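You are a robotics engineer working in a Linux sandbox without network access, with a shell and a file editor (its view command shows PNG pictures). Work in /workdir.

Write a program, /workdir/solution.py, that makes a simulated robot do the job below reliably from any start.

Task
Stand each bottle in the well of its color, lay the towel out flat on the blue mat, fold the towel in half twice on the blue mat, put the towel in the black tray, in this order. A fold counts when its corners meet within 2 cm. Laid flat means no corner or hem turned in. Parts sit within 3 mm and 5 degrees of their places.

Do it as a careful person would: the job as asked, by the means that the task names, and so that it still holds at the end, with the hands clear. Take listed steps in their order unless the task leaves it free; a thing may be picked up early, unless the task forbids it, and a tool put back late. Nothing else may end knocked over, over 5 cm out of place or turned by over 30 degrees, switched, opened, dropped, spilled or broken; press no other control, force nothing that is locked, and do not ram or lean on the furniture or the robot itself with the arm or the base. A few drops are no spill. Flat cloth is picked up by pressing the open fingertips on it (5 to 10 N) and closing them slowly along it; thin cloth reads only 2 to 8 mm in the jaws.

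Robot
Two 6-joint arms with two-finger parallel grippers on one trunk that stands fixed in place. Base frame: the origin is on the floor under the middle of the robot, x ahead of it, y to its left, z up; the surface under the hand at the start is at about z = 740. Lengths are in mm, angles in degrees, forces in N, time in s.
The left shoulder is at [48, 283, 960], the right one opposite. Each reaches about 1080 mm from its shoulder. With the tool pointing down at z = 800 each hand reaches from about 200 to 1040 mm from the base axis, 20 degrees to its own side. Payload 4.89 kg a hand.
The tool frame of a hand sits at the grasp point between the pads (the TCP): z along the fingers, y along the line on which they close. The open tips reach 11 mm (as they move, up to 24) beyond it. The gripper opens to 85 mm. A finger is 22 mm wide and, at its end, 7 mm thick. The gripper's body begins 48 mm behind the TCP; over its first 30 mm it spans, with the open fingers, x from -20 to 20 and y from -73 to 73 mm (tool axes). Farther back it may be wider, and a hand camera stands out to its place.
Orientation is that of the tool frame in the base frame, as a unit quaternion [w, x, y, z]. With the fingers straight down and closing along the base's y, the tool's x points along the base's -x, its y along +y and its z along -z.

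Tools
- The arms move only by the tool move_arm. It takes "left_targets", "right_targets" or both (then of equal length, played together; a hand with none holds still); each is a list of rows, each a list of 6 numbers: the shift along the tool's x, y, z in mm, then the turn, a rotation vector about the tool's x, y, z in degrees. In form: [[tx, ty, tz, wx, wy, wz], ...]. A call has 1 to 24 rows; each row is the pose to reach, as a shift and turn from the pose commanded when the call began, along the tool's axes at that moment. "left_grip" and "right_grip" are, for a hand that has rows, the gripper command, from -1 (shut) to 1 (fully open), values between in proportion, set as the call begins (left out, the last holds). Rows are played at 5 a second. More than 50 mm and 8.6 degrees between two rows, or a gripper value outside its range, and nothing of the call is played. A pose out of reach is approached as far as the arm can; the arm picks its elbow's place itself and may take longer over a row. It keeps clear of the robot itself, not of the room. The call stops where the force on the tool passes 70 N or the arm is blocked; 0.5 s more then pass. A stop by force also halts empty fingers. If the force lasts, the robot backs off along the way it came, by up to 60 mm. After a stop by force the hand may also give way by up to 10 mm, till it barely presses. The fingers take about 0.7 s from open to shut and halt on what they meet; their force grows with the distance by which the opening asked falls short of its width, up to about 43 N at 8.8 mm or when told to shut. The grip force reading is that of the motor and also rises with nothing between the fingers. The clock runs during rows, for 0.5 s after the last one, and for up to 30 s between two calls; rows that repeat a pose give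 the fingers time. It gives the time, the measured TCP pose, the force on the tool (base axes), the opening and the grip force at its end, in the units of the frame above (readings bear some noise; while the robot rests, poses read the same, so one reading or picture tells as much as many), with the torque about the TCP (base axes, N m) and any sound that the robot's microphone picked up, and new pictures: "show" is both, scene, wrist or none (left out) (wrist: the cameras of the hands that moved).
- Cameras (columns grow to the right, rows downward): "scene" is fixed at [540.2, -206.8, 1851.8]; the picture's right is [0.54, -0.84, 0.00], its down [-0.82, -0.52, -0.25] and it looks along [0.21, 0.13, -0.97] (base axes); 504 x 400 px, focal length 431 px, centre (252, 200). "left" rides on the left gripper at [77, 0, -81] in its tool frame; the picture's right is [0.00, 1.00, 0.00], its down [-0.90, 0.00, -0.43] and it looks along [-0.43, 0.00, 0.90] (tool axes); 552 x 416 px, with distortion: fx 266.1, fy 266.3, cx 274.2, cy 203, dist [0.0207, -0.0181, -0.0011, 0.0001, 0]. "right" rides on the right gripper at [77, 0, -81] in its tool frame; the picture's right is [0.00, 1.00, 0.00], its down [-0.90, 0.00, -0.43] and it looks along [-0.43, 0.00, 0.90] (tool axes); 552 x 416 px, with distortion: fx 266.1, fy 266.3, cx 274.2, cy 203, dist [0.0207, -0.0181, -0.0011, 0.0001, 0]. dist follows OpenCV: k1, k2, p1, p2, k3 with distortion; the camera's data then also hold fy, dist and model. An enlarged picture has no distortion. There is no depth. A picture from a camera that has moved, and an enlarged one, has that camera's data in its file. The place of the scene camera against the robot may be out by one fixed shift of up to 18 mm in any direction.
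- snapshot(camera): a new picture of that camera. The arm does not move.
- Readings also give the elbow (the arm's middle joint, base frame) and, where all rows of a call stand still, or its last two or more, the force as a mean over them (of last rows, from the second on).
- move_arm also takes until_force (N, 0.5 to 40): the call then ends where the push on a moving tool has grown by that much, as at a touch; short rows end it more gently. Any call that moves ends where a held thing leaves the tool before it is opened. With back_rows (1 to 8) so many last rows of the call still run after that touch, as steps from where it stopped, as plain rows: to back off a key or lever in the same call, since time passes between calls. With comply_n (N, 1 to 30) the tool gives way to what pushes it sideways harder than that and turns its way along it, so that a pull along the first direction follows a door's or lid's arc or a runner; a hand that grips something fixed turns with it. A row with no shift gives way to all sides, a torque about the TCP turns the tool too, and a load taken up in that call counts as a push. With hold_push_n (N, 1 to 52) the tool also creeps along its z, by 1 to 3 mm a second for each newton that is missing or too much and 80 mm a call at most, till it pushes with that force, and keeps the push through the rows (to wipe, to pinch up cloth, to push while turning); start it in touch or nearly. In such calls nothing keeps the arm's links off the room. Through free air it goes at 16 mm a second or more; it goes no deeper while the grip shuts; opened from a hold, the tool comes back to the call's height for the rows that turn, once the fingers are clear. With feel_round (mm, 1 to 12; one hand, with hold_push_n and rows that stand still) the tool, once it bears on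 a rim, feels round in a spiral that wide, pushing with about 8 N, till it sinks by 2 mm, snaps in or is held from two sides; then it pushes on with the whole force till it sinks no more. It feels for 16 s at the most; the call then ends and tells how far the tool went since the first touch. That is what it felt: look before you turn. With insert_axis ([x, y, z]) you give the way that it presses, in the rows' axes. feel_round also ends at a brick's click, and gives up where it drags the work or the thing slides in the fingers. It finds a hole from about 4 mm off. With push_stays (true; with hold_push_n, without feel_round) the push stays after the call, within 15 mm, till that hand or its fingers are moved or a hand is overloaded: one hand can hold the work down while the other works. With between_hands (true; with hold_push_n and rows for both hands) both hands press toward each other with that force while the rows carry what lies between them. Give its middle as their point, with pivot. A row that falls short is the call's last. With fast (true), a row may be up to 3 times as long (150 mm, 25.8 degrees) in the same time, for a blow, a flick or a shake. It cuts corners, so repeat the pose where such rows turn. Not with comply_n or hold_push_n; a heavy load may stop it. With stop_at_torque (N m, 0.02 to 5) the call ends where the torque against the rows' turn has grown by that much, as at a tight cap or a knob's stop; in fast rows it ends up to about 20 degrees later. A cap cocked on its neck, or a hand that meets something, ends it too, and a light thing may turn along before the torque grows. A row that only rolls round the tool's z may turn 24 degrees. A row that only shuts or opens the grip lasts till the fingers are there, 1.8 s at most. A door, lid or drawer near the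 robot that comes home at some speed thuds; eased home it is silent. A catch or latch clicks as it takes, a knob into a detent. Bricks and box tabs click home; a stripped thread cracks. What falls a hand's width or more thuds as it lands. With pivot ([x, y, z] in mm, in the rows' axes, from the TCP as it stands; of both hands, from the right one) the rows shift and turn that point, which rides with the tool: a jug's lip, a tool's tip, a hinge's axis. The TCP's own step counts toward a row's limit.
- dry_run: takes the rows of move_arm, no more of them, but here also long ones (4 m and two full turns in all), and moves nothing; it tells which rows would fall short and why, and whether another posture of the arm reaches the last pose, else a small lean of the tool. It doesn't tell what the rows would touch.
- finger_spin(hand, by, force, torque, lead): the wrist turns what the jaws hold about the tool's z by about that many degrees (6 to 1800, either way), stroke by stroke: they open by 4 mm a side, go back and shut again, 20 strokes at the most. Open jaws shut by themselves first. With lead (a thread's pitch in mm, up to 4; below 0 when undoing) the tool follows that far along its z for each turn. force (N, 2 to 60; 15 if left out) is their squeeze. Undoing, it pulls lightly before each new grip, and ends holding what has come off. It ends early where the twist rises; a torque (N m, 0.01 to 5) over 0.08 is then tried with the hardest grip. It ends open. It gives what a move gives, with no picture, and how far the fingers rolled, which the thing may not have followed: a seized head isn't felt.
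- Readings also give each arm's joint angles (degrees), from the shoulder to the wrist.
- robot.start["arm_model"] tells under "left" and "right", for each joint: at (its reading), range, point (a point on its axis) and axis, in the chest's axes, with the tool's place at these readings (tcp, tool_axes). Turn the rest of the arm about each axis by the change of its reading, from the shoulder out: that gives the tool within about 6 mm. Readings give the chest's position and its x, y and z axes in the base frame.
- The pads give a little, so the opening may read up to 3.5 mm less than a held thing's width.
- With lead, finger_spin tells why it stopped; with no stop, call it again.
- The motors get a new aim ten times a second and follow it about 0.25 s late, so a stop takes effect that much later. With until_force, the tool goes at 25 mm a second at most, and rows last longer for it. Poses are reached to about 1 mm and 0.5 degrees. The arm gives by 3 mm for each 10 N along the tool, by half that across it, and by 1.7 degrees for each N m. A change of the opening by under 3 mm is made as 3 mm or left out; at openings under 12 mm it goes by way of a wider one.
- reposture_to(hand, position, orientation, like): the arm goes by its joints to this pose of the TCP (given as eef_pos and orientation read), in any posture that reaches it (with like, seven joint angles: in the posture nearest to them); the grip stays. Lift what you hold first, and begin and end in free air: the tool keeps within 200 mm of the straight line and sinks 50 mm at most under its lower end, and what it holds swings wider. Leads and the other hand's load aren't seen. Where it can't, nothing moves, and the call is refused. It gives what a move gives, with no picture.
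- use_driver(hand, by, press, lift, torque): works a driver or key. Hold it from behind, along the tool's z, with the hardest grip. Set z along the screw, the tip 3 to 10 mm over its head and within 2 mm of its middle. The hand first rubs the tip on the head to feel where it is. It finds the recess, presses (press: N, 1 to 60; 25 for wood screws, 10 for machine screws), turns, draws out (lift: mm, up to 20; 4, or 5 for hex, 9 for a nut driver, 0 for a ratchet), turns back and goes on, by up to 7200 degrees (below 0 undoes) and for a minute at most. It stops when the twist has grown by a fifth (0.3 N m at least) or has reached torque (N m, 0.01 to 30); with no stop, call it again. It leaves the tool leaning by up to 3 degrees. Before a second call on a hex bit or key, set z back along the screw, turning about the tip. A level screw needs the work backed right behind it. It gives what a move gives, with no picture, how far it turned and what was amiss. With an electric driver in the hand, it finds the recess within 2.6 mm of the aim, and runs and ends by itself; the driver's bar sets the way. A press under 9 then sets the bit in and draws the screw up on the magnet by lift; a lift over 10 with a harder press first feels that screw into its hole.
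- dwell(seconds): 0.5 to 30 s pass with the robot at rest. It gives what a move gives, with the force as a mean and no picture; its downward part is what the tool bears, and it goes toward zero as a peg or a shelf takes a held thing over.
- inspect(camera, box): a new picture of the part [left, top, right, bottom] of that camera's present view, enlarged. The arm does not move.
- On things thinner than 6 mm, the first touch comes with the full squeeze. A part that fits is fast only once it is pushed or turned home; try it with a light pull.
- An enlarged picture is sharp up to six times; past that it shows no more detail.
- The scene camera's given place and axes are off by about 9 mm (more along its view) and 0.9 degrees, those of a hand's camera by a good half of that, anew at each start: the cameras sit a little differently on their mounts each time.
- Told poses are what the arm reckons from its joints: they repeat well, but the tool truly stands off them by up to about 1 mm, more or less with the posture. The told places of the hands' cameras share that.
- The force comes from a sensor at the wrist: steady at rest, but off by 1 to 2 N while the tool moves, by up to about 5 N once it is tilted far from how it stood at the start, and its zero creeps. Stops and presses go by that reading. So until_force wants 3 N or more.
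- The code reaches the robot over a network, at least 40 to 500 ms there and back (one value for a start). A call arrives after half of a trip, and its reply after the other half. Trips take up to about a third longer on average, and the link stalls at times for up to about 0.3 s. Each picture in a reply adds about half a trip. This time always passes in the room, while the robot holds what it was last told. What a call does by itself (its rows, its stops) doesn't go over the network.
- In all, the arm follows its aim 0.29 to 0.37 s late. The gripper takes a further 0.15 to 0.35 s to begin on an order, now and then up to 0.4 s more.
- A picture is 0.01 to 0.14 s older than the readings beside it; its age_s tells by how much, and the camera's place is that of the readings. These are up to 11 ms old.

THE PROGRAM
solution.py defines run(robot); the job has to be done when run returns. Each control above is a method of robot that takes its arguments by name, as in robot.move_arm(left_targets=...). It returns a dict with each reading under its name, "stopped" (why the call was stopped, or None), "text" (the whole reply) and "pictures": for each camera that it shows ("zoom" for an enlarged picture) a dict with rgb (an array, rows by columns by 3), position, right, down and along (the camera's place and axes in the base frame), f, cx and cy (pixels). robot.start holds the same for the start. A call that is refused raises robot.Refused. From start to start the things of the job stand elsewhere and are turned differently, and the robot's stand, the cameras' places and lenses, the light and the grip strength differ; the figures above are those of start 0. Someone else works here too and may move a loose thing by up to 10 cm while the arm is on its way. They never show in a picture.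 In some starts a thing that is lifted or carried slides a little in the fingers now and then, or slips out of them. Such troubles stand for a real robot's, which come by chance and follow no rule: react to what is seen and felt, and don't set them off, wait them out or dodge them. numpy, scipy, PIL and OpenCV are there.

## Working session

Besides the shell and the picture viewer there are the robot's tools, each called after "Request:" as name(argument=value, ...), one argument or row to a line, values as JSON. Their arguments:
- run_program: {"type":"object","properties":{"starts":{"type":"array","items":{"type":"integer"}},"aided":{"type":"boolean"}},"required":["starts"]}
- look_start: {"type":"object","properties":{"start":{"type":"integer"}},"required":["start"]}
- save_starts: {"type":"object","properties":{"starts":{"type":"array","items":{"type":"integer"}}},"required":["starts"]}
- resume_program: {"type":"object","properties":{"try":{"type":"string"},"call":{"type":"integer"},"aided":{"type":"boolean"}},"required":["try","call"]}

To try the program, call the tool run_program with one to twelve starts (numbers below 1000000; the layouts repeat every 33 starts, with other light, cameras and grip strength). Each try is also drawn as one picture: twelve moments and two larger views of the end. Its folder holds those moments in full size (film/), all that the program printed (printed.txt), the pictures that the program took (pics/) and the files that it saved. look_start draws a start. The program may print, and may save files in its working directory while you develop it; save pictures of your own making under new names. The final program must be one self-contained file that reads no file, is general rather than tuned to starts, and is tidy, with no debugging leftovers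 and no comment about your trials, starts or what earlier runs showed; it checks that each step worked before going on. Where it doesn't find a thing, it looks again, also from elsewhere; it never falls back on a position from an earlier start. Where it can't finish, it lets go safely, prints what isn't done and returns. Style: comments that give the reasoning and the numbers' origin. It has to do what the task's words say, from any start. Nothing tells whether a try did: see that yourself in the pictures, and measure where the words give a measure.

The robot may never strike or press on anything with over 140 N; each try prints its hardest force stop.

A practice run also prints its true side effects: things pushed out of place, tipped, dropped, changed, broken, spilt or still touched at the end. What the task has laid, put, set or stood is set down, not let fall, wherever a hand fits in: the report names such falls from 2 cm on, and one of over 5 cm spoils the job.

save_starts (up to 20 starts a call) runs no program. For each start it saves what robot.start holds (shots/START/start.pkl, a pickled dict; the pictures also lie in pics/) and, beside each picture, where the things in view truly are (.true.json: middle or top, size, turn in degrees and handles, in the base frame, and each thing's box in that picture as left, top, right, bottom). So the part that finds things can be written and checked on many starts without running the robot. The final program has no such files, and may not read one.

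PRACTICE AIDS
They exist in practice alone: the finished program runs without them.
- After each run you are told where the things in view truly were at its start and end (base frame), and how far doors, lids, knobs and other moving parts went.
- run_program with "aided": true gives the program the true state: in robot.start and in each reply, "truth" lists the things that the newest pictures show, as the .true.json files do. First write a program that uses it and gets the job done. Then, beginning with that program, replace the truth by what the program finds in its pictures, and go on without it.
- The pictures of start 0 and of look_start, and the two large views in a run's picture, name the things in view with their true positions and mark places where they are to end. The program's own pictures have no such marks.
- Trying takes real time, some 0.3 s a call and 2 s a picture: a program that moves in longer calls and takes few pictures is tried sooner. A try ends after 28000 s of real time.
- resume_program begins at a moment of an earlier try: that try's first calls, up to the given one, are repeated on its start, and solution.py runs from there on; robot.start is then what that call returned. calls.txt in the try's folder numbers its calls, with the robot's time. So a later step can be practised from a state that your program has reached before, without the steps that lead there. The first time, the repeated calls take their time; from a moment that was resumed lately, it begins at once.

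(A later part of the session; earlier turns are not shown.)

```bash
cd /workdir/dev; cat parts/40_bench.py parts/60_cloth.py
```

```text
# ---------------------------------------------------------------- the work place

class GiveUp(Exception):
    """A step cannot be finished; the text says why."""


class Bench:
    """Where the mat, the caddy, the tray and the bottles are, and moves that keep clear of them."""

    TRAVEL_Z = 970.0    # a carried bottle then passes 38 mm over the tips of the others

    def __init__(self, body):
        self.body = body
        self.poses = {}
        self.bottles = {}
        self.near_edge = None

    # ---- getting about

    def route(self, hand, goal, height):
        """Up to `height`, across, and down to the goal."""
        arm, here = self.body.arms[hand], self.body.pose(hand)
        return [arm.nearest(here.raised_to(max(here.point[2], height))) if here.point[2] < height - 1 else here,
                arm.nearest(goal.raised_to(height)) if goal.point[2] < height - 1 else goal, goal]

    def travel(self, goals, height=TRAVEL_Z, **options):
        return self.body.move({hand: self.route(hand, goal, height) for hand, goal in goals.items()}, **options)

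    @staticmethod
    def rest_pose(hand):
        """Beside the trunk, where the arm hides nothing of the table from the scene camera."""
        return Pose(np.array([470.0, 520.0 * SIDE[hand], 1000.0]), tool_axes(0))

    def park(self, hands=HANDS, **options):
        away = {hand: self.rest_pose(hand) for hand in hands
                if dist(self.body.pose(hand).point, self.rest_pose(hand).point) > 20}
        if away:
            self.travel(away, **options)

    def look_from(self, spots, **options):
        """Pictures from the hands' cameras, the fingers pointing down at (x, y, z, yaw)."""
        goals = {hand: self.body.arms[hand].nearest(Pose(np.array(spot[:3], float), tool_axes(spot[3])))
                 for hand, spot in spots.items()}
        self.travel(goals, height=900.0, rest=2, show="wrist", widths=dict.fromkeys(spots, OPEN), **options)
        return {hand: self.body.view(hand) for hand in spots}

    def inside(self, name, size, points, margin=0.0):
        return (np.abs(local(points, self.poses[name])) < np.array(size) / 2 + margin).all(-1)

    def surface_z(self, points):
        """Height of what a thing would lie on."""
        z = np.where(self.inside("mat", MAT_SIZE, points), MAT_Z, TABLE_Z)
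        return np.where(self.inside("tray", TRAY_SIZE, points), TRAY_FLOOR_Z, z)

    def clearance(self, points, skip=None):
        """Least distance of the points from the bottles (but one), the caddy and the far side,
        where the instruction card leans back from about 30 mm behind the mat."""
        gaps = [bottle.distance(points).min() for color, bottle in self.bottles.items() if color != skip]
        beyond = np.c_[np.abs(local(points, self.poses["caddy"])) - CADDY_SIZE / 2, points[:, 2] - CADDY_Z]
        gaps.append(beyond.max(1).min())
        far = self.poses["mat"][0] + MAT_SIZE[0] / 2 + 30
        gaps.append((far + 0.25 * (points[:, 2] - TABLE_Z) - points[:, 0]).min())
        return min(gaps)

    # ---- the mat, the caddy and the tray

    def search(self, name, view, reach=None):
        """Finds a flat thing in a view, anywhere or near its last place: pose, score and sighting."""
        pattern = PATTERNS[name]
        step, turn = {"mat": (15, 6), "tray": (15, 10), "caddy": (12, 20)}[name]
        if reach is None:
            centres = grid(np.arange(600, 1040, step), np.arange(-750, 750, step))
            turns = np.arange(-90, pattern.period - 90, turn)
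        else:
            centres = self.poses[name][:2] + grid(*[around(reach, step / 2)] * 2)
            turns = self.poses[name][2] + around(reach / 4, turn / 2) * (name != "mat")
        pose, score = pattern.search(view, centres, np.unique(turns))
        pose, sighting = pattern.measure(view, pose)
        return pose, score, sighting

    def find(self, name):
        """Looks for a flat thing with the scene camera and then from the hands, till it is found."""
        for hand, y in ((None, 0), ("right", -380), ("right", -80), ("left", 250), (None, 0)):
            if hand is None:
                self.park(rest=2, show="scene")
                view = self.body.view("scene")
            else:
                self.park([other for other in HANDS if other != hand])
                view = self.look_from({hand: (780, y, 1080, 0)})[hand]
            pose, score, sighting = self.search(name, view)
            log("find", name, pose, score)  #DEV
            if score > 0.55:
                self.poses[name] = pose
                return view, name, sighting
        raise GiveUp(f"the {name} was not found")

    def survey(self):
        """Finds everything, and measures how the cameras sit: the wells leave a bottle about
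        1 mm of play, while the cameras' given places are some 5 mm off. Seen from several
        sides and heights, the caddy and the mat only stay put with the right correction."""
        sightings = [self.find("mat"), self.find("caddy")]
        tray_view = self.find("tray")[0]
        (mat_x, mat_y, _), (caddy_x, caddy_y, _) = self.poses["mat"], self.poses["caddy"]
        overhead = []
        for left, right in (((1080, 0), (1020, 0)), ((1000, -80), (910, -80)),
                            ((930, 10), (910, 0)), ((1000, 90), (910, 80))):
            views = self.look_from({"left": (mat_x - 60, max(mat_y + 110, caddy_y + 400), *left),
                                    "right": (caddy_x, caddy_y, *right)})
            overhead += views.values()
            for hand, name in (("left", "mat"), ("right", "caddy"), ("right", "mat")):
                _, score, sighting = self.search(name, views[hand], reach=45)
                if score > 0.35 and len(sighting[0]) > 25:
                    sightings.append((views[hand], name, sighting))
        self.calibrate(sightings)
        for view in overhead + [tray_view]:
            view.set_fix(self.body.fixes[view.camera])
        self.poses["tray"] = self.search("tray", tray_view, reach=60)[0]
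        self.find_near_edge(sightings[0][0])
        self.find_bottles(COLOR_NAMES, overhead)

    def find_near_edge(self, view):
        """The x at which the table ends toward the robot; the mat's edge if that does not show."""
        mat_x, mat_y, _ = self.poses["mat"]
        xs = mat_x - MAT_SIZE[0] / 2 - np.arange(0, 150, 2.0)
        points = at_height(grid(xs, mat_y + around(400, 20)), TABLE_Z)
        share = (view.label_at(points) == TABLE).reshape(len(xs), -1).mean(1)
        self.near_edge = xs[share >= 0.7 * share.max()].min()
        log("near edge", self.near_edge - mat_x)  #DEV

    def calibrate(self, sightings):
        """Fits the cameras' fixes. A sighting that fits badly (of a thing that was moved in
        between, say) is left out and the fit repeated."""
        poses = {name: self.poses[name] for name in ("mat", "caddy")}
        while True:
            fixes, found, misfits = fit_cameras(sightings, poses)
            log("calibrate", fixes, found, np.array(misfits) * 10)  #DEV
            if max(misfits) < 1.0 or len(sightings) <= 6:
                break
            sightings.pop(int(np.argmax(misfits)))
        self.body.fixes = fixes
        self.poses.update(found)

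    def check_caddy(self, view):
        """Measures the caddy anew in a near view. False if it does not show there."""
        pattern = PATTERNS["caddy"]
        pose, sighting = pattern.measure(view, self.poses["caddy"])
        if pattern.scores(view, pose[None])[0] < 0.4:
            pose, score, sighting = self.search("caddy", view, reach=120)
            if score < 0.4:
                return False
        log("caddy", pose, len(sighting[0]), pattern.scores(view, pose[None])[0], truth(self.body, "caddy"))  #DEV
        if len(sighting[0]) >= 40:
            self.move_caddy(pose)
        return True

    def move_caddy(self, pose):
        """Notes the caddy's new place; the bottles that stand in it go along."""
        for color, bottle in self.bottles.items():
            if self.in_well(bottle):
                self.bottles[color] = bottle._replace(foot=at_height(placed(WELLS[color], pose), bottle.foot[2]))
        self.poses["caddy"] = pose

    def check_tray(self, view):
        """Measures the tray anew in a near view, if it shows there."""
        pose, score, sighting = self.search("tray", view, reach=120)
        log("tray", self.poses["tray"], pose, score, len(sighting[0]), truth(self.body, "tray"))  #DEV
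        if score > 0.6 and len(sighting[0]) > 40:
            self.poses["tray"] = pose

    def refind_caddy(self):
        old = self.poses["caddy"]
        self.find("caddy")
        new, self.poses["caddy"] = self.poses["caddy"], old
        self.move_caddy(new)

    # ---- the bottles

    def at_home(self, color):
        return Bottle(color, at_height(placed(WELLS[color], self.poses["caddy"]), WELL_FLOOR_Z), UP)

    def in_well(self, bottle):
        return bottle.upright and dist(bottle.foot, self.at_home(bottle.color).foot) < 6

    def astray(self):
        return [color for color in COLOR_NAMES if color not in self.bottles or not self.in_well(self.bottles[color])]

    def check_wells(self):
        """Looks into the caddy from above and notes which bottles stand in their wells."""
        self.park(["left"])
        for again in (False, True):
            x, y, _ = self.poses["caddy"]
            view = self.look_from({"right": (x + 50, y, 1010, 0)})["right"]
            if self.check_caddy(view) or again:
                break
            self.refind_caddy()
        for color in COLOR_NAMES:
            if stands_there(view, self.at_home(color)):
                self.bottles[color] = self.at_home(color)
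            elif color not in self.astray():
                del self.bottles[color]

    def free_places(self, centre=None, reach=130):
        """Points of the table's top, outside the caddy, where a bottle could be."""
        if centre is None:
            xy = grid(np.arange(560, self.poses["mat"][0] + 260, 5), np.arange(-780, 780, 5))
        else:
            xy = centre[:2] + grid(*[around(reach, 4)] * 2)
        xy = xy[~self.inside("caddy", CADDY_SIZE, xy, 8)]
        return at_height(xy, self.surface_z(xy))

    def find_bottles(self, colors, views):
        """Finds bottles anywhere on the table. In one slanted view a standing bottle looks much
        like a lying one, so each candidate is judged by the three views that show it best."""
        places = self.free_places()
        for color in colors:
            found = [find_bottle(view, color, places, lying) for view in views for lying in (False, True)]
            best, best_score = None, 0.5
            for bottle, own_score in found:
                if own_score > 0.5:
                    scores = sorted(bottle_scores(view, color, bottle.foot[None], bottle.axis[None])[0] for view in views)
                    score = 0.9 * np.mean(scores[-3:]) + 0.1 * own_score
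                    if score > best_score:
                        best, best_score = bottle, score
            log("bottle", COLOR_NAMES[color], best, best_score)  #DEV
            self.bottles.pop(color, None)
            if best is not None:
                self.bottles[color] = best

    def recount_bottles(self):
        """Looks over the whole table for the bottles that are not in their wells."""
        self.check_wells()
        mat_x, mat_y, _ = self.poses["mat"]
        self.park(rest=2, show="scene")
        whole = self.body.view("scene")
        views = [self.body.close_up(whole, at_height(grid([560, 1080], [mat_y - 500, mat_y + 350]), TABLE_Z))]
        for shift in (0, 1):
            views += self.look_from({"left": (mat_x - 110 + 90 * shift, mat_y + 240 - 100 * shift, 1060, -30 * shift),
                                     "right": (mat_x - 20 - 90 * shift, mat_y - 200 - 100 * shift, 1060, 30 - 30 * shift)}).values()
        self.find_bottles(self.astray(), views)
# ---------------------------------------------------------------- handling cloth

class Spoiled(Exception):
    """The towel is not as the next move needs it: it has to be put down and looked at anew."""


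def tip_pose(xy, z, yaw, tilt, width):
    """The hand with the middle of its fingertips over `xy` and their lowest edges at height z.
    It leans about the line on which the fingers close, so that both touch."""
    axes = tool_axes(yaw, tilt)
    return Pose(at_height(xy, z + FINGER_HALF * abs(axes[2, 0])) - tip_reach(width) * axes[:, 2], axes)


# Cloth buckles readily along its threads but badly on the bias. So a corner is pinched square to a
# hem: FLAP is left between that hem and the outer finger, END between the other and their middle.
PINCH, FLAP, END = 48.0, 9.0, 14.0
DEEP = FLAP + PINCH / 2
NEAR, ASIDE = -162.0, 12.0      # place of the flat towel's near hem from the mat's middle: away from the caddy


def edge_pose(xy, z, inward, tilt, width):
    """The same with the tips leaned `inward` and their lowest edges on `xy`."""
    return tip_pose(xy + inward * FINGER_HALF * np.cos(np.radians(tilt)), z, heading(inward), tilt, width)


class Cloth:
    """Looking at the towel, and what the hands can do to it."""

    PUSH = 8.0     # the task advises 5 to 10 N for pinching up cloth

    def __init__(self, bench):
        self.bench, self.body = bench, bench.body
        self.holding = set()

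    @property
    def mat(self):
        return self.bench.poses["mat"][:2]

    # ---- looking

    def allowed(self, xy):
        bench = self.bench
        on_table = (xy[..., 0] > bench.near_edge + 4) & (xy[..., 0] < self.mat[0] + MAT_SIZE[0] / 2 + 25)
        return (on_table | bench.inside("tray", TRAY_SIZE, xy, 40)) & ~bench.inside("caddy", CADDY_SIZE, xy, 15)

    def outline(self, view, about=None, margin=60.0):
        """The towel in a view: near the points `about`, or anywhere on the table."""
        if about is None:
            about = self.mat + [[-200, -600], [220, 650]]
        about = np.reshape(about, (-1, 2))
        return Outline(view, about.min(0) - margin, about.max(0) + margin, self.allowed)

    def look(self):
        """The whole towel, from the scene camera, or from a hand where that does not show it all."""
        self.bench.park([hand for hand in HANDS if hand not in self.holding], rest=1)
        whole = self.body.view("scene")
        rough = self.outline(whole)
        about = rough.points if rough else self.mat + [[-200, -250], [200, 550]]
        frame = grid(*np.stack([about.min(0) - 40, about.max(0) + 40], 1))
        best = self.outline(self.body.close_up(whole, at_height(frame, MAT_Z)), about)
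        if not self.holding and not (best and best.open_share() > 0.9 and best.centre[1] < self.mat[1] + 250):
            best = self.look_closer(best)
        if not best:
            raise Spoiled("the towel was not found")
        noted(best)  #DEV
        return best

    def look_closer(self, best):
        for spot in ([best.centre] if best else []) + [self.mat + [0, y] for y in (0, 380, -380)]:
            hand = "left" if spot[1] > self.mat[1] - 100 else "right"
            self.bench.park([other for other in HANDS if other != hand])
            outline = self.outline(self.bench.look_from({hand: (spot[0] + 10, spot[1], 1060, 0)})[hand])
            if outline and (outline.open_share() > 0.9 or not best or outline.area > best.area):
                best = outline
            if best and best.open_share() > 0.8:
                break
        return best

    def corner_seen(self, hand, corner, within):
        """A corner as the hand's camera shows it now, or None."""
        outline = self.outline(self.body.view(hand), corner.point + 30 * corner.inward, 100)
        near = [c for c in outline.corners if dist(c.point, corner.point) < within and c.inward @ corner.inward > 0.7]
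        seen = min(near, key=lambda c: dist(c.point, corner.point) - 20 * c.score, default=None)
        log("near look", hand, corner.point, corner.score, "->", seen and (seen.point, round(seen.angle), round(seen.score, 2)))  #DEV
        return seen

    # ---- planning

    def fits(self, hand, pose, width):
        """Gap round the hand at this pose; negative if it cannot come down there."""
        arm = self.body.arms[hand]
        if not (arm.reaches(pose) and arm.reaches(pose.backed(70))):
            return -1.0
        return self.bench.clearance(pose.point + hand_points(width) @ pose.axes.T)

    def best_touch(self, hand, options, width):
        """The best pose for pressing the fingertips on the cloth, and its option; None if there is
        none. An option is a spot, a yaw, a cost, and the turn that the roll joint must have left."""
        best, best_cost = None, np.inf
        for option, tilt in itertools.product(options, (0, 12, -12, 24, -24, 36, -36)):
            xy, yaw, cost, turn = option[:4]
            pose = tip_pose(xy, float(self.bench.surface_z(xy)) + LAYER, yaw, tilt, width)
            room = self.fits(hand, pose, width) if cost + abs(tilt) < best_cost else -1.0
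            if room > 5:
                roll = self.body.arms[hand].posture(pose)[3]
                total = cost + abs(tilt) + 4 * max(0, 20 - room) + 4 * max(0, abs(roll - turn) - 130) + abs(roll) / 20
                if total < best_cost:
                    best, best_cost = (pose, option), total
        return best

    def touch_pose(self, hand, xy, width):
        """A pose for pressing on this spot at any yaw, or None."""
        best = self.best_touch(hand, [(xy, yaw, 0, 0) for yaw in range(-150, 180, 30)], width)
        return best and best[0]

    # ---- doing

    def approach(self, poses, width, look=True):
        """Brings the fingers 70 mm above these poses, from where the cameras show what they will meet."""
        if self.bench.travel({hand: pose.backed(70) for hand, pose in poses.items()}, height=920.0,
                             widths=dict.fromkeys(poses, width), rest=1, show="wrist" if look else None):
            raise Spoiled("the hand did not get to the towel")

    def press(self, hands, push):
        """Lets the fingertips creep down till they all press with about this force."""
        for _ in range(5):
            self.body.stay(hands, rows=4, hold_push_n=push)
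            if all(-self.body.force(hand) @ self.body.pose(hand).axes[:, 2] > 0.7 * push for hand in hands):
                return
        raise Spoiled("the fingers found nothing to press on")

    def touch(self, poses, push):
        """Comes down along the fingers, which leaves the cloth where it is, and presses."""
        if self.body.move({hand: [pose.backed(by) for by in (55, 15, 2)] for hand, pose in poses.items()}, step=20, rest=1):
            raise Spoiled("the hand was stopped on its way down")
        self.press(list(poses), push)

    def pinch(self, poses, width):
        """Closes the pressing fingers bit by bit: they go no deeper while they shut, yet their
        tips move out by up to 6 mm, and the push has to follow."""
        self.touch(poses, self.PUSH)
        self.holding |= set(poses)
        for opening in np.linspace(width, 0, int(np.ceil(width / 14)) + 1)[1:]:
            self.body.stay(list(poses), hold_push_n=self.PUSH, widths=dict.fromkeys(poses, opening))
        self.check_hold("the fingers closed on nothing")

    def check_hold(self, otherwise):
        """A pinch of cloth reads 1.2 mm or more; empty fingers read none."""
        if min(self.body.width(hand) for hand in self.holding) < 0.7:
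            raise Spoiled(otherwise)

    def carry(self, paths, **options):
        """Moves with the towel in hand, and makes sure that it is still there."""
        stopped = self.body.move(paths, **options)
        if stopped and "until_force" not in options:
            raise Spoiled(stopped)
        self.check_hold("the towel slipped from the fingers")
        return stopped

    def span(self):
        return dist(*(self.body.pose(hand).tip for hand in HANDS))

    def pull_taut(self, apart):
        """Draws the hands toward these poses till the towel pulls. Returns their distance, less the
        8 mm that they run on while the stop takes effect."""
        taut = self.carry(apart, step=4, until_force=3.5)
        log("span", self.span() - 8, taut)  #DEV
        if not taut:
            raise Spoiled("the towel never came taut")
        return self.span() - 8

    def let_go(self, hands, width=45.0):
        self.body.stay(hands, rows=2, widths=dict.fromkeys(hands, width))
        self.withdraw(hands)

    def release(self, beyond):
        """Opens and moves on to these poses: the inner fingers push over what the pinch had
        gathered, lest it fall back as a pleat."""
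        self.body.stay(list(beyond), rows=2, widths=dict.fromkeys(beyond, 24.0))
        self.body.move(beyond, step=8)
        self.withdraw(list(beyond))

    def withdraw(self, hands, **options):
        self.holding -= set(hands)
        self.body.move({hand: [self.body.pose(hand).backed(by) for by in (30, 70)] for hand in hands}, step=20, **options)

    def wipe(self, strokes, push, step=4.0):
        """Presses the fingertips on the cloth and drags its top layer along: hand -> (pose, shift)."""
        self.touch({hand: pose for hand, (pose, _) in strokes.items()}, push)
        self.body.move({hand: self.body.pose(hand).shifted(at_height(shift, 0.0)) for hand, (_, shift) in strokes.items()},
                       step=step, rest=1, hold_push_n=push)
        self.body.move({hand: self.body.pose(hand).shifted(15 * UP) for hand in strokes}, step=10)

    def shifted_tips(self, shift):
        """The holding hands with their fingertips shifted alike."""
        poses = {hand: self.body.pose(hand) for hand in HANDS if hand in self.holding}
        return {hand: self.body.arms[hand].leaning(pose.tip + shift, self.body.arms[hand].coordinates(pose)[6])
                for hand, pose in poses.items()}

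    def put_down(self, on_mat=False):
        """Lets down whatever the hands may still hold, and frees them. The opening does not
        prove a hand empty, so none opens before it is down."""
        hands = [hand for hand in HANDS if hand in self.holding]
        if not hands:
            return
        tips = np.array([self.body.pose(hand).tip for hand in hands])
        middle, below = tips.mean(0), at_height(tips, MAT_Z + 20)
        if on_mat or middle[2] > MAT_Z + 150 or self.bench.clearance(below) < 45 or below[:, 0].min() < self.bench.near_edge + 30:
            self.bench.park([hand for hand in HANDS if hand not in hands])
            high = max(middle[2], 1000.0 if len(hands) == 2 else 1150.0)    # from one hand it hangs longer
            way = [at_height(middle, high), at_height(self.mat + [40, 100], high), at_height(self.mat + [-90, 100], MAT_Z + 20)]
        else:
            way = [at_height(middle, min(middle[2], MAT_Z + 20))]
        for point in way:       # one call each, as a call ends where the towel leaves a hand
            for _ in range(2):
                now = np.mean([self.body.pose(hand).tip for hand in hands], axis=0)
                if dist(now, point) > 8:
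                    self.body.move(self.shifted_tips(point - now), step=30)
        self.let_go(hands)
```

```bash
cd /workdir/dev; cat parts/70_spread.py parts/75_hem.py
```

```text
# ---------------------------------------------------------------- step 2: opening the towel out

class Spreader:
    """Gravity sorts the towel out. Hung from one corner, its lowest point is the opposite one;
    stretched between those two and laid down, it shows the other two; and hung from the ends of
    a long hem, it can be laid open. How far the hands get apart tells which corners they hold."""

    INSET = 33.0        # of the pinch on a tip of the heap
    HANG_Z = 1045.0     # the towel then hangs just clear of the table

    def __init__(self, cloth):
        self.cloth, self.bench, self.body = cloth, cloth.bench, cloth.body
        self.yaws = {}      # at which each hand's corner points to the other hand
        self.used = {}      # how much of the long hem each hand's pinch takes up
        self.failed = []    # tips that could not be got hold of since the towel last moved

    # ---- corners

    def grip(self, hand, corner):
        """Square to a hem if it is a clean corner, else across the tip, or askew where room or reach
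        want it. Returns the pose, and the option with the length of hem that it uses; or None."""
        ways = [(self.INSET * corner.inward, heading(corner.inward) + skew, 40 + abs(skew), corner.inward, 40.0)
                for skew in around(45, 15)]
        if corner.score > 0.5:
            ways += [(END * corner.hem + DEEP * corner.short_hem, heading(corner.hem), 0, corner.hem, END),
                     (END * corner.short_hem + DEEP * corner.hem, heading(corner.short_hem), 10, corner.hem, FLAP + PINCH)]
        options = [(corner.point + offset, yaw + flip, cost, wrap(-90 * SIDE[hand] - heading(body)), used)
                   for offset, yaw, cost, body, used in ways for flip in (0, 180)]
        return self.cloth.best_touch(hand, sorted(options, key=lambda option: option[2]), PINCH)

    def long_hem(self, outline):
        """Two of the towel's own corners whose long hems run toward each other, or None."""
        best, best_score = None, 0.5
        for left, right in itertools.permutations(outline.corners, 2):
            line = right.point - left.point
            if (line[1] < 0 and 290 < np.linalg.norm(line) < 410 and left.across @ right.across > 0
                    and min(unit(line) @ left.hem, -unit(line) @ right.hem) > 0.75):
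                score = min(left.score, right.score) * np.interp(np.linalg.norm(line), [290, 385], [0.6, 1.0])
                if score > best_score and self.grip("left", left) and self.grip("right", right):
                    best, best_score = {"left": left, "right": right}, score
        return best

    def take(self, corners):
        """Pinches a corner with each of these hands, after a near look at it."""
        self.failed += [corner.point for corner in corners.values()]
        grips = {hand: self.grip(hand, corner) for hand, corner in corners.items()}
        if not all(grips.values()):
            raise Spoiled("a corner is out of reach")
        self.cloth.approach({hand: pose for hand, (pose, _) in grips.items()}, PINCH)
        for hand, corner in corners.items():
            seen, spot = self.cloth.corner_seen(hand, corner, 25), grips[hand][1][0]
            if seen:
                grips[hand] = self.grip(hand, seen) or grips[hand]
            elif not self.cloth.outline(self.body.view(hand), spot, 100).covers(spot):
                raise Spoiled("the towel has been moved")
            _, yaw, _, turn, self.used[hand] = grips[hand][1]
            self.yaws[hand] = yaw + turn
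        self.cloth.pinch({hand: pose for hand, (pose, _) in grips.items()}, PINCH)

    def holding_at(self, hand, xy, z):
        return self.body.arms[hand].leaning(at_height(xy, z), self.yaws[hand])

    def spread_to(self, stations, span):
        """Ways for both hands, `span` apart along y, through stations (x, y from the mat's middle, z)."""
        return {hand: [self.holding_at(hand, self.cloth.mat + [x, y + SIDE[hand] * span / 2], z) for x, y, z in stations]
                for hand in HANDS}

    # ---- moves

    def open_heap(self, outline):
        """Starts from the likeliest corner that the left hand reaches."""
        def promise(corner):    # a tip that stands out from the heap is likely to lie in one layer
            tried = sum(dist(corner.point, point) < 25 for point in self.failed)
            return corner.score + dist(corner.point, outline.centre) / 300 - corner.angle / 400 - tried

        corner = next((c for c in sorted(outline.corners, key=promise, reverse=True) if self.grip("left", c)), None)
        if corner is None:
            return self.fetch(outline)
        self.bench.park(["right"])
        for left_to_try in (3, 2, 1, 0):
            self.take({"left": corner})
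            corner, length = self.draw_out()
            # Only from one corner to the opposite one is the towel this long.
            if length > 422 or not left_to_try:
                break
            self.cloth.let_go(["left"])
        self.take({"right": corner})
        self.lay_open()

    def lay_again(self, pair):
        self.take(pair)
        self.lay_open()

    def draw_out(self):
        """The left hand hangs the towel up and lays it out along y, drawing it 25 mm farther than
        it can be long, so that the end lies flat. Returns that end and its distance."""
        start = np.array([self.cloth.mat[0] - 45, max(self.cloth.mat[1] - 60, -120)])
        lift = [self.cloth.shifted_tips(by * UP)["left"] for by in (40, 200)]
        self.cloth.carry({"left": lift + [self.holding_at("left", start + [0, y], 1190) for y in (250, 0)]}, step=35, rest=3)
        self.cloth.carry({"left": [self.holding_at("left", start + [0, y], z)
                                   for y, z in ((15, 1140), (230, 880), (400, 785), (480, 762))]}, step=30)
        self.failed = []
        outline, tip = self.cloth.look(), self.body.pose("left").tip[:2]
        ends = [corner for corner in outline.corners if corner.point[1] < tip[1] - 150]
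        if not ends:
            raise Spoiled("the towel did not hang out")
        end = max(ends, key=lambda corner: dist(corner.point, tip) + 40 * corner.score)
        log("drawn", round(dist(end.point, tip)), round(end.score, 2))  #DEV
        return end, dist(end.point, tip)

    def fetch(self, outline):
        """The right hand brings a towel that lies beyond the left one's reach back to the mat."""
        self.bench.park(["left"])
        pose = self.cloth.touch_pose("right", outline.points.mean(0), PINCH)
        if not pose:
            raise GiveUp("the towel lies out of reach")
        self.cloth.approach({"right": pose}, PINCH, look=False)
        self.cloth.pinch({"right": pose}, PINCH)
        self.cloth.put_down(on_mat=True)

    def lay_open(self):
        """Changes corners till the hands hold a long hem, and lays the towel down from it."""
        for _ in range(3):
            span = self.stretch()
            log("expected", TOWEL_SIZE[1] - sum(self.used.values()))  #DEV
            if abs(span + sum(self.used.values()) - TOWEL_SIZE[1]) < 32:
                return self.lay_over_edge(span)
            self.change_corner(span)
        raise Spoiled("no long hem was got hold of")

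    def lay_over_edge(self, span):
        """The free hem meets the mat first, and the hands draw toward the robot, some 70 mm farther
        than the towel hangs, which drags it smooth. On the table the pinches would leave the held
        hem pleated or tucked under; so it is let go past the near edge, where it hangs straight."""
        edge = self.bench.near_edge - self.cloth.mat[0]
        way = self.spread_to([(edge + x, ASIDE, z) for x, z in (
            (300, self.HANG_Z), (300, 1000), (285, 965), (120, 820), (40, 775), (-25, 760))], span)
        self.cloth.carry({hand: path[:1] for hand, path in way.items()}, step=30, rest=4)
        self.cloth.carry({hand: path[1:] for hand, path in way.items()}, step=24)
        self.cloth.let_go(HANDS, 30.0)

    def stretch(self):
        """Lifts the towel and draws the hands apart till it pulls. Returns their distance."""
        middle = [(-40, 70, self.HANG_Z)]
        # Rising by different ways, the hands must not get farther apart than they are.
        lift, up = self.cloth.shifted_tips(110 * UP), self.spread_to(middle, min(self.cloth.span() - 25, 380))
        self.cloth.carry({hand: [lift[hand], *up[hand]] for hand in HANDS}, step=30, rest=2)
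        return self.cloth.pull_taut(self.spread_to(middle, 520))

    def change_corner(self, span):
        """Lays the towel down toward the robot, so that its free corners trail. The long hem of
        each runs to one of the hands: that hand holds on, and the other takes the corner.
        The corner of the upper layer is best, as the lower one would twist the towel."""
        self.cloth.carry(self.spread_to([(65, 90, 1000), (55, 90, 940), (-70, 90, 810), (-150, 90, 758)], span), step=25)
        outline, choices = self.cloth.look(), []
        for corner, (keeper, taker) in itertools.product(outline.corners, (HANDS, HANDS[::-1])):
            line = self.body.pose(keeper).tip[:2] - corner.point
            length = np.linalg.norm(line)
            if corner.score > 0.35 and 270 < length < 410 and unit(line) @ corner.hem > 0.7 and self.grip(taker, corner):
                choices.append((corner.score + outline.stripe_runs_on(corner) - abs(length - 355) / 100, taker, corner))
        log("choices", [(round(c[0], 2), c[1], c[2].point) for c in choices])  #DEV
        if not choices:
            raise Spoiled("no free corner shows")
        _, taker, corner = max(choices, key=lambda choice: choice[0])
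        self.cloth.let_go([taker])
        self.take({taker: corner})
# ---------------------------------------------------------------- laying it flat, and the first fold

class Hem:
    """The towel held by the two ends of its near long hem. The fingers close square to the hem,
    so that what they gather is a straight pleat which spreads out again when they open."""

    YAW = -90.0                     # the right hand's camera then stays off the bottles

    def __init__(self, cloth):
        self.cloth, self.bench, self.body = cloth, cloth.bench, cloth.body

    # ---- judging

    @staticmethod
    def sides(corners):
        """Lengths of the right, far, left and near side, less what they are on a flat towel."""
        return np.array([dist(corners[k].point, corners[(k + 1) % 4].point) - TOWEL_SIZE[k % 2] for k in range(4)])

    def is_open(self, outline):
        """All four corners show, and it lies on the mat: the rest can be wiped out."""
        corners = outline.four_corners()
        return (min(corner.score for corner in corners) > 0.5 and outline.area > 0.85 * TOWEL_SIZE.prod()
                and (np.abs(self.sides(corners)) < 40).all() and abs(outline.box()[0][2]) < 12
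                and self.bench.inside("mat", MAT_SIZE, outline.points).all())

    def is_flat(self, outline):
        """A corner or hem that is turned in takes away a sharp, striped corner or at least 15 mm
        of the towel's length or breadth. A smooth one measures 98 % of its area."""
        corners = outline.four_corners()
        return (self.is_open(outline) and min(corner.score for corner in corners) > 0.7
                and self.sides(corners).min() > -10 and (outline.narrowest() - TOWEL_SIZE).min() > -14
                and outline.area > 0.96 * TOWEL_SIZE.prod())

    def overhangs(self, outline):
        return np.sum(outline.points[:, 0] < self.bench.near_edge + 12) > 150

    # ---- moves

    def draw_onto_mat(self, outline):
        """Presses the shut fingertips on the two far corners and slides them to their places. The
        fingers hold the cloth better than the mat does, and the rest of the towel trails behind."""
        _, far_right, far_left, _ = outline.four_corners()
        half = dist(far_left.point, far_right.point) / 2
        poses, shifts = {}, {}
        for hand, corner in (("left", far_left), ("right", far_right)):
            goal = self.cloth.mat + [NEAR + TOWEL_SIZE[0], ASIDE + SIDE[hand] * (half + 2)]
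            shifts[hand] = goal - corner.point
            best = self.cloth.best_touch(hand, [(goal - [16, SIDE[hand] * 24], yaw, 0, 0) for yaw in around(30, 30)], 0.0)
            if not best:
                raise Spoiled("the far hem is out of reach")
            poses[hand] = best[0].shifted(at_height(-shifts[hand], 0.0))
        log("wipe", shifts)  #DEV
        self.cloth.approach(poses, 0.0)
        for hand, corner in (("left", far_left), ("right", far_right)):
            if not self.cloth.outline(self.body.view(hand), poses[hand].tip[:2], 100).covers(poses[hand].tip[:2]):
                raise Spoiled("the towel has been moved")
        self.cloth.wipe({hand: (poses[hand], shifts[hand]) for hand in HANDS}, self.cloth.PUSH, step=7)

    def way(self, span, *stations):
        """Both hands, `span` apart, through stations (x from the near hem's place, height)."""
        def pose(hand, x, z):
            xy = self.cloth.mat + [NEAR + x, ASIDE + SIDE[hand] * span / 2]
            return self.body.arms[hand].leaning(at_height(xy, MAT_Z + z), self.YAW, toward=0.0)

        return {hand: [pose(hand, x, z) for x, z in stations] for hand in HANDS}

    def lift(self, span, *stations):
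        rise, way = self.cloth.shifted_tips(40 * UP), self.way(span, *stations)
        self.cloth.carry({hand: [rise[hand], *way[hand]] for hand in HANDS}, step=25, rest=4)

    def fold(self, outline):
        """Pinched up at both ends of its long middle line and lifted, the towel hangs in two equal
        halves, 124 mm below the fingers. It is then laid down with its hems toward the robot."""
        near_right, far_right, far_left, near_left = outline.four_corners()
        ends = {"left": [near_left, far_left], "right": [near_right, far_right]}
        self.cloth.approach(self.middle_grips(ends), PINCH)
        seen = {hand: [self.cloth.corner_seen(hand, corner, 15) for corner in ends[hand]] for hand in HANDS}
        if not all(corner and corner.score > 0.4 for corners in seen.values() for corner in corners):
            raise Spoiled("the towel has been moved")
        self.cloth.pinch(self.middle_grips(seen), PINCH)
        peek(self.body, "pinched")  #DEV
        span = self.cloth.span() - 1
        self.lift(span, (110, 165), (-10, 165))
        peek(self.body, "hanging")  #DEV
        self.cloth.carry(self.way(span, (-12, 128), (60, 55), (100, 24), (124, 12)), step=16, rest=1)
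        peek(self.body, "down")  #DEV
        self.cloth.release({hand: path[0] for hand, path in self.way(span, (154, 14)).items()})

    def middle_grips(self, ends):
        poses = {}
        for hand, (near, far) in ends.items():
            along = unit(far.point - near.point)
            spot = (near.point + far.point) / 2 - SIDE[hand] * END * left_of(along)
            poses[hand] = tip_pose(spot, MAT_Z + LAYER, heading(along) + self.YAW, 0, PINCH)
        return poses
```

```bash
cd /workdir/dev; cat parts/80_fold.py parts/90_run.py; cat views.py raw.py lgc.py
```

```text
# ---------------------------------------------------------------- the second fold, and the tray

class Folder:
    """The halved towel is pinched up at both ends of its middle line and lifted, so that its two
    ends hang side by side, and is then laid down like a sheet. Its corners are never touched."""

    WIDTH = 45.0
    HEM_TILT = 32.0     # at 18 degrees or less the fingers only catch the upper of two hems
    STRIP = 9.0         # of the lower hem must lie bare for the fingers' edges

    def __init__(self, cloth):
        self.cloth, self.bench, self.body = cloth, cloth.bench, cloth.body

    # ---- judging

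    @staticmethod
    def measures(outline, size, under, over):
        """Whether the outline is a full rectangle of about this size. Halves whose corners miss
        each other by 20 mm make it 10 mm longer across the fold, or 20 mm longer along it."""
        excess = outline.box()[1] - size
        log("measures", excess, outline.narrowest() - size, round(outline.area / np.prod(size), 3))  #DEV
        return bool((excess > -np.array(under)).all() and (excess < over).all() and outline.area > 0.88 * np.prod(size))

    def is_half(self, outline):
        return self.measures(outline, TOWEL_SIZE / [2, 1], (10, 14), (10, 14))

    def is_quarter(self, outline):
        return self.measures(outline, TOWEL_SIZE / 2, (14, 16), (18, 12))

    def confirm(self, hand, corners):
        """Makes sure, just before the fingers go down, that nobody has moved the towel."""
        outline = self.cloth.outline(self.body.view(hand), corners, 100)
        gaps = [np.linalg.norm(outline.points - corner, axis=1).min() if outline else np.inf for corner in corners]
        log("confirm", np.array(gaps))  #DEV
        if max(gaps) > 10:
            raise Spoiled("the towel has been moved")

    # ---- second fold

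    def course(self, poses, turn, stations):
        """The hands' ways when they turn the line between them back by `turn` and carry its middle
        through the stations. Where one falls short it swings about that line, which runs along x.
        Returns the ways with the largest swing, or None."""
        middle = np.mean([pose.tip for pose in poses.values()], axis=0)
        square = rotation(-turn * UP)
        paths, largest = {hand: [] for hand in poses}, 0
        for (hand, pose), station in itertools.product(poses.items(), stations):
            tip = station + at_height(square @ (pose.tip - middle), 0.0)
            for swing in sorted(range(-45, 46, 5), key=abs):
                axes = rotation([swing, 0, 0]) @ square @ pose.axes
                step = Pose(tip - tip_reach(0) * axes[:, 2], axes)
                if self.body.arms[hand].reaches(step):
                    break
            else:
                return None
            paths[hand].append(step)
            largest = max(largest, abs(swing))
        return paths, largest

    def plan_second(self, hem, fold):
        """The right hand takes the two hems, the left one the first fold. Returns their poses and
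        the stations of the lay: 176 mm hang down, and a draw of 235 mm pulls the lower end taut."""
        along, plans = unit(fold - hem), []
        for tilt, end in itertools.product((0, 10), (-40, -80, 0, 35)):
            poses = {"right": edge_pose(hem, MAT_Z, along, self.HEM_TILT, self.WIDTH),
                     "left": tip_pose(fold - 7 * along, MAT_Z + 2 * LAYER, heading(along), tilt, self.WIDTH)}
            stations = [at_height((hem + fold) / 2, MAT_Z + 110)] + [
                at_height(self.cloth.mat + [-85, end + y], MAT_Z + z)
                for y, z in ((235, 215), (222, 170), (110, 75), (45, 28), (0, 14), (-30, 14))]
            course = self.course(poses, heading(along), stations)
            if course and all(self.cloth.fits(hand, pose, self.WIDTH) > 5 for hand, pose in poses.items()):
                plans.append((course[1] + 2 * tilt + abs(end + 40) / 10, poses, stations))
        log("fold plan", [round(p[0]) for p in plans])  #DEV
        if not plans:
            raise Spoiled("the middle line is out of reach")
        return min(plans, key=lambda plan: plan[0])[1:]

    def bare_strip(self, hem, along):
        """Strokes the upper layer back till a strip of the lower hem lies bare, so that the edges
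        of the fingers land on the lower layer and gather both. Returns the middle of that hem."""
        hover = edge_pose(hem, MAT_Z + 25, along, self.HEM_TILT, self.WIDTH)
        for _ in range(5):
            self.body.move({"right": hover}, step=15, rest=2, show="wrist")
            view = self.body.view("right")
            offset = hem_offset(view, hem, -along, 35)
            if offset is None:
                break
            hem = hem - offset * along
            strips = [ledge(view, hem + side * left_of(along) * self.WIDTH / 2, -along, 7) for side in (-1, 1)]
            tlog("strip", offset, strips)  #DEV
            if min(strips) > self.STRIP - 2:
                return hem
            pose = edge_pose(hem + (max(strips) + 5) * along, MAT_Z + 2 * LAYER, along, self.HEM_TILT, self.WIDTH)
            self.cloth.wipe({"right": (pose, (self.STRIP - min(strips) + 2) * along)}, 5.0)
        raise Spoiled("the lower hem would not show")

    def fold(self, outline):
        near_right, far_right, far_left, near_left = (corner.point for corner in outline.four_corners())
        hem, fold = (near_right + near_left) / 2, (far_right + far_left) / 2
        along = -left_of(unit(near_left - near_right + far_left - far_right))
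        middle = (hem + fold) / 2
        hem, fold = outline.side_at(middle, -along), outline.side_at(middle, along)
        poses, stations = self.plan_second(hem, fold)
        self.cloth.approach(poses, self.WIDTH)
        self.confirm("right", [hem + side * 100 * left_of(along) for side in (-1, 1)])
        hem = self.bare_strip(hem, along)
        poses["right"] = edge_pose(hem + along, MAT_Z + LAYER / 2, along, self.HEM_TILT, self.WIDTH)
        self.cloth.pinch(poses, self.WIDTH)
        peek(self.body, "pinched")  #DEV
        course = self.course({hand: self.body.pose(hand) for hand in HANDS}, heading(along), stations)
        if course is None:
            raise Spoiled("the fold is out of reach")
        self.cloth.carry({hand: path[:2] for hand, path in course[0].items()}, step=22, rest=4)
        peek(self.body, "hanging")  #DEV
        self.cloth.carry({hand: path[2:-1] for hand, path in course[0].items()}, step=16, rest=1)
        peek(self.body, "down")  #DEV
        self.cloth.release({hand: path[-1] for hand, path in course[0].items()})

    # ---- the tray

    def scoop(self, outline):
        """Takes the middle of the second fold, which joins all four layers. The hand leans by 12
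        degrees so that its outer finger slides on the mat, and follows the closing fingers so
        that the inner one stays put: if it moved, it would drag the top layer along."""
        pose, _ = outline.box()
        inward, width = polar(pose[2] + 90), 36.0
        fold = outline.side_at(pose[:2], -inward, 20)
        axes = tool_axes(pose[2], 12, pose[2] + 90)
        slope = abs(axes[2, 1])
        grip = Pose(at_height(fold + (width / 2 - 8) * inward, MAT_Z + (width / 2 + 7) * slope) - tip_reach(width) * axes[:, 2], axes)
        self.cloth.approach({"right": grip}, width)
        self.confirm("right", [fold + side * 50 * left_of(inward) for side in (-1, 1)])
        self.cloth.touch({"right": grip}, 3.0)
        self.cloth.holding.add("right")
        start = self.body.pose("right")
        for opening in np.linspace(width, 0, 4)[1:]:
            half = (width - max(opening, 4)) / 2
            self.body.move({"right": start.shifted(at_height(half * inward, 0.8 - half * slope))}, rest=1, widths={"right": opening})
        peek(self.body, "scooped")  #DEV
        self.cloth.check_hold("the fingers closed on nothing")

    def over_tray(self, along, z):
        """The right hand over the tray's long middle line, leaned forward as far as reach wants it."""
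        arm, tray = self.body.arms["right"], self.bench.poses["tray"]
        turn = wrap(tray[2], 180)
        tip = at_height(tray[:2] + along * polar(turn + 90), z)
        for tilt in range(0, 45, 3):
            axes = tool_axes(turn, tilt)
            pose = Pose(tip - tip_reach(0) * axes[:, 2], axes)
            if arm.reaches(pose):
                break
        return arm.nearest(pose)

    def put_in_tray(self, outline):
        """The packet is hung beside the tray's left wall and drawn in over it, which pulls all its
        layers taut again. 183 mm hang down, and the tray's floor is 225 mm long."""
        self.scoop(outline)
        here = self.body.pose("right")
        lift = [here.shifted(np.array(shift, float)) for shift in ((0, 0, 25), (0, 50, 120), (0, 90, 210))]
        self.cloth.carry({"right": lift + [self.over_tray(150, TRAY_RIM_Z + 200)]}, step=22, rest=3, show="wrist")
        self.bench.check_tray(self.body.view("right"))
        peek(self.body, "over the tray")  #DEV
        self.cloth.carry({"right": [self.over_tray(along, z) for along, z in (
            (150, TRAY_RIM_Z + 190), (135, TRAY_RIM_Z + 140), (40, TRAY_RIM_Z + 55), (-35, TRAY_FLOOR_Z + 28), (-78, TRAY_FLOOR_Z + 16))]},
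            step=14, rest=1)
        peek(self.body, "in the tray")  #DEV
        self.cloth.release({"right": self.over_tray(-88, TRAY_FLOOR_Z + 16)})

    def is_in_tray(self):
        tray = self.bench.poses["tray"]
        view = self.bench.look_from({"right": (tray[0] - 20, tray[1], 960, 0)})["right"]
        outline = self.cloth.outline(view, tray[:2], 220)
        noted(outline)  #DEV
        return bool(outline) and self.is_quarter(outline) and self.bench.inside("tray", TRAY_SIZE, outline.points, 6).all()
# ---------------------------------------------------------------- the whole job

TOWEL_STEPS = ("lay the towel flat", "fold it once", "fold it a second time", "put it in the tray")


class TowelJob:
    """Looks at the towel before every move and does the next step only if the last one shows as
    done. Whatever goes wrong, it starts over by laying the towel flat."""

    ROUNDS = 60

    def __init__(self, bench):
        self.bench, self.cloth = bench, Cloth(bench)
        self.spreader, self.hem, self.folder = Spreader(self.cloth), Hem(self.cloth), Folder(self.cloth)
        self.done = 0       # steps seen to be done
        self.tried = 0      # steps carried out
        self.attempts = []  # to get it flat, since the last fold or heap

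    def run(self):
        for _ in range(self.ROUNDS):
            try:
                if self.advance():
                    return
            except Spoiled as trouble:
                log("SPOILED", trouble)  #DEV
                self.cloth.put_down()
        raise GiveUp("too many tries")

    def advance(self):
        """One look and one move. True once the towel lies folded in the tray."""
        tried = self.tried
        if tried == 4 and self.folder.is_in_tray():
            self.done = 4
            return True
        outline = self.cloth.look()
        if tried == 3 and self.folder.is_quarter(outline):
            self.done, move = 3, self.folder.put_in_tray
        elif tried == 2 and self.folder.is_half(outline):
            self.done, move = 2, self.folder.fold
        elif self.hem.is_flat(outline):
            self.done, move, self.attempts = 1, self.hem.fold, []
        else:
            self.done, move = 0, self.flatten
        log("== step", self.done, move.__qualname__, f"#{_CALLS[0]}")  #DEV
        STEP_HOOK(self)  #DEV
        self.tried = self.done
        move(outline)
        self.tried = self.done + 1
        return False

    def flatten(self, outline):
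        """The mildest remedy that the towel's state allows, unless that has just failed twice."""
        if self.hem.overhangs(outline) and self.attempts[-2:] != ["draw", "draw"]:
            self.attempts.append("draw")
            self.hem.draw_onto_mat(outline)
        elif self.attempts.count("lay") < 2 and (corners := self.spreader.long_hem(outline)):
            self.attempts.append("lay")
            self.spreader.lay_again(corners)
        else:
            self.attempts = []
            self.spreader.open_heap(outline)
        log("did", self.attempts[-1:] or "heap")  #DEV


def run(robot):
    robot = Spy(robot)  #DEV
    bench = Bench(Body(robot))
    bench.survey()
    left_over = BottleSorter(bench).run()
    dump_bench(bench)  #DEV
    log("== bottles done", left_over, f"#{_CALLS[0]}")  #DEV
    job = TowelJob(bench)
    job.run()
    log("== all done", f"#{_CALLS[0]}")  #DEV
    bench.park()
# usage: views.py cols run:view ...   -> pics/m.png, views from above with the true corners
import sys
from vv import *
def sheet(items,cols,cell=1.7,box=None):
    ims=[]
    for it in items:
        run,n=it.rsplit(':',1)
        run=run if 'start' in run else '%s_start%s'%tuple(run.split('s'))
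        v=load(f'../runs/{run}/v{int(n):03d}.pkl'); b=pickle.load(open(f'../runs/{run}/bench.pkl','rb'))
        mx,my=b['poses']['mat'][:2]
        t=[t for t in v.state['truth'] or [] if t['name']=='towel']
        c=np.array(t[0]['own_corners']) if t else None
        cy=my+30 if c is None else (c[:,1].max()+c[:,1].min())/2
        low,high=np.array([mx-240,cy-290]),np.array([mx+210,cy+290])
        im=np.clip(ortho(v,low[0],high[0],low[1],high[1],cell,745.),0,255).astype(np.uint8).copy()
        px=lambda p:(int(round((high[1]-p[1])/cell)),int(round((high[0]-p[0])/cell)))
        if c is not None:
            for k,p in enumerate(c):
                cv2.circle(im,px(p),4,(255,0,0),1); cv2.putText(im,str(k),tuple(np.add(px(p),(5,-3))),0,0.4,(255,255,0),1)
        cv2.putText(im,it+(f" {t[0]['lies_open']}" if t else ''),(3,12),0,0.42,(255,255,255),1)
        ims.append(im)
    while len(ims)%cols: ims.append(np.zeros_like(ims[0]))
    out=np.vstack([np.hstack(ims[i:i+cols]) for i in range(0,len(ims),cols)])
    cv2.imwrite('../pics/m.png',out[...,::-1])
if __name__=='__main__':
    sheet(sys.argv[2:],int(sys.argv[1]))
# raw.py run cols scale n n n ... [box=l,t,r,b]: the program's own pictures
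import sys,pickle,numpy as np,cv2
a=[x for x in sys.argv[4:] if '=' not in x]; box=[x for x in sys.argv[4:] if '=' in x]
ims=[]
for n in a:
    run,n=n.split(':') if ':' in n else (sys.argv[1],n)
    run=run if 'start' in run else '%s_start%s'%tuple(run.split('s'))
    im=pickle.load(open(f'../runs/{run}/v{int(n):03d}.pkl','rb'))['picture']['rgb'][...,:3]
    if box: l,t,r,b=map(int,box[0][4:].split(',')); im=im[t:b,l:r]
    s=float(sys.argv[3]); im=cv2.resize(np.ascontiguousarray(im),None,fx=s,fy=s,interpolation=cv2.INTER_CUBIC)
    if ims: im=cv2.resize(im,ims[0].shape[1::-1])
    cv2.putText(im,f'{run[:3]}s{run[9:]}:{n}',(3,12),0,0.42,(255,255,0),1); ims.append(im)
c=int(sys.argv[2])
while len(ims)%c: ims.append(np.zeros_like(ims[0]))
cv2.imwrite('../pics/m.png',np.vstack([np.hstack(ims[i:i+c]) for i in range(0,len(ims),c)])[...,::-1])
# compact log: lgc.py run [from to]
import sys,re
L=open(f'../runs/{sys.argv[1]}/log.txt').read().split('\n')
lo,hi=(int(sys.argv[2]),int(sys.argv[3])) if len(sys.argv)>3 else (0,9999)
n=0
for l in L:
    m=re.match(r'(?:  \[|T )#(\d+)',l)
    if m: n=int(m[1])
    if not lo<=n<=hi or l.startswith('  view'): continue
    if l.startswith('  [#'):
        if len(sys.argv)<=3: continue
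        l=re.sub(r' [\d.]+s/\d+\]| e\[.*?\]| T\[.*?\] lev\S+|\'(left|right)_grip\': [-\d.]+,? ?','',l); l=re.sub(r'\s+',' ',l)
    l=re.sub(r' area .*','',l)
    print(l[:200])
```

```bash
cd /workdir/dev; python3 lgc.py 044_start12; python3 views.py 3 044s12:19 044s12:20 044s12:21; ls ../runs/044_start12
```

```text
T #121 look [[688, -212, 743], [915, -191, 743], [945, 152, 756], [669, 177, 743]] 0.85 777.0 d01 228 d23 277 d03 389 d12 345 max 446 v2
== step 0 TowelJob.flatten #121
near look left [666.8 176.5] 1.0 -> (array([667.9, 177.7]), 93, 1.0)
near look right [ 686.3 -212.4] 1.0 -> (array([ 688.1, -211.6]), 85, 1.0)
span 367.08950245686725 stopped in row 9 (right hand): the force on the tool changed by as much as was asked; the commanded pose now lies on the row's line, as far along as the tool got
expected 368.0
did ['lay']
T #142 look [[568, -195, 667], [796, -201, 743], [798, 193, 747], [570, 189, 667]] 0.79 750.0 d01 240 d23 242 d03 384 d12 394 max 458 v6
== step 0 TowelJob.flatten #142
wipe {'left': array([150. ,   2.6]), 'right': array([153.9,  -1.4])}
did ['draw']
T #150 look [[646, -194, 747], [942, -200, 743], [945, 191, 752], [651, 197, 749]] 1.0 752.0 d01 296 d23 294 d03 391 d12 391 max 492 v14
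== step 1 Hem.fold #150
near look left [650.1 197.9] 1.0 -> (array([647., 196.]), 94, 1.0)
near look left [949.1 194.4] 1.0 -> (array([950.4, 190.7]), 84, 0.89)
near look right [ 643.6 -195.4] 1.0 -> (array([ 644., -196.]), 93, 1.0)
near look right [ 940.9 -198.5] 1.0 -> (array([ 940.9, -198.5]), 94, 1.0)
T #158 pinched [[664, -196, 747], [922, -202, 744], [927, 194, 748], [669, 198, 748]] 0.91 761.0 d01 258 d23 258 d03 394 d12 396 max 473
T #160 hanging [[642, -198, 773], [653, -201, 775], [654, 192, 775], [639, 193, 774]] 0.11 921.0 d01 12 d23 15 d03 391 d12 393 max 394
T #162 down [[649, -199, 747], [652, -201, 743], [651, 194, 743], [646, 193, 744]] 0.48 773.0 d01 5 d23 5 d03 392 d12 395 max 395
T #168 look [[649, -198, 747], [652, -201, 743], [651, 194, 743], [646, 193, 744]] 0.51 755.0 d01 6 d23 5 d03 391 d12 395 max 395 v20
measures [10.2  1.9] [-1. -2.] 1.007
== step 0 TowelJob.flatten #168
near look left [645.1 193.7] 1.0 -> (array([645.6, 193.8]), 97, 1.0)
near look right [ 646.7 -200.4] 1.0 -> (array([ 648. , -199.9]), 94, 1.0)
span 371.30064586270066 stopped in row 7 (right hand): the force on the tool changed by as much as was asked; the commanded pose now lies on the row's line, as far along as the tool got
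expected 368.0
did ['lay']
T #189 look [[567, -193, 667], [795, -205, 743], [799, 187, 745], [569, 190, 667]] 0.79 746.0 d01 241 d23 243 d03 383 d12 392 max 461 v24
== step 0 TowelJob.flatten #189
wipe {'left': array([148.7,   7.9]), 'right': array([152. ,   3.9])}
did ['draw']
T #197 look [[645, -193, 746], [939, -199, 743], [944, 189, 754], [649, 199, 747]] 1.0 754.0 d01 294 d23 295 d03 392 d12 388 max 492 v32
== step 1 Hem.fold #197

bench.pkl
calls.txt
film
film.png
log.txt
pics
printed.txt
solution.py
v001.pkl
v002.pkl
v003.pkl
v004.pkl
v005.pkl
v006.pkl
v007.pkl
v008.pkl
v009.pkl
v010.pkl
v011.pkl
v012.pkl
v013.pkl
v014.pkl
v015.pkl
v016.pkl
v017.pkl
v018.pkl
v019.pkl
v020.pkl
v021.pkl
v022.pkl
v023.pkl
v024.pkl
v025.pkl
v026.pkl
v027.pkl
v028.pkl
v029.pkl
v030.pkl
v031.pkl
v032.pkl
```

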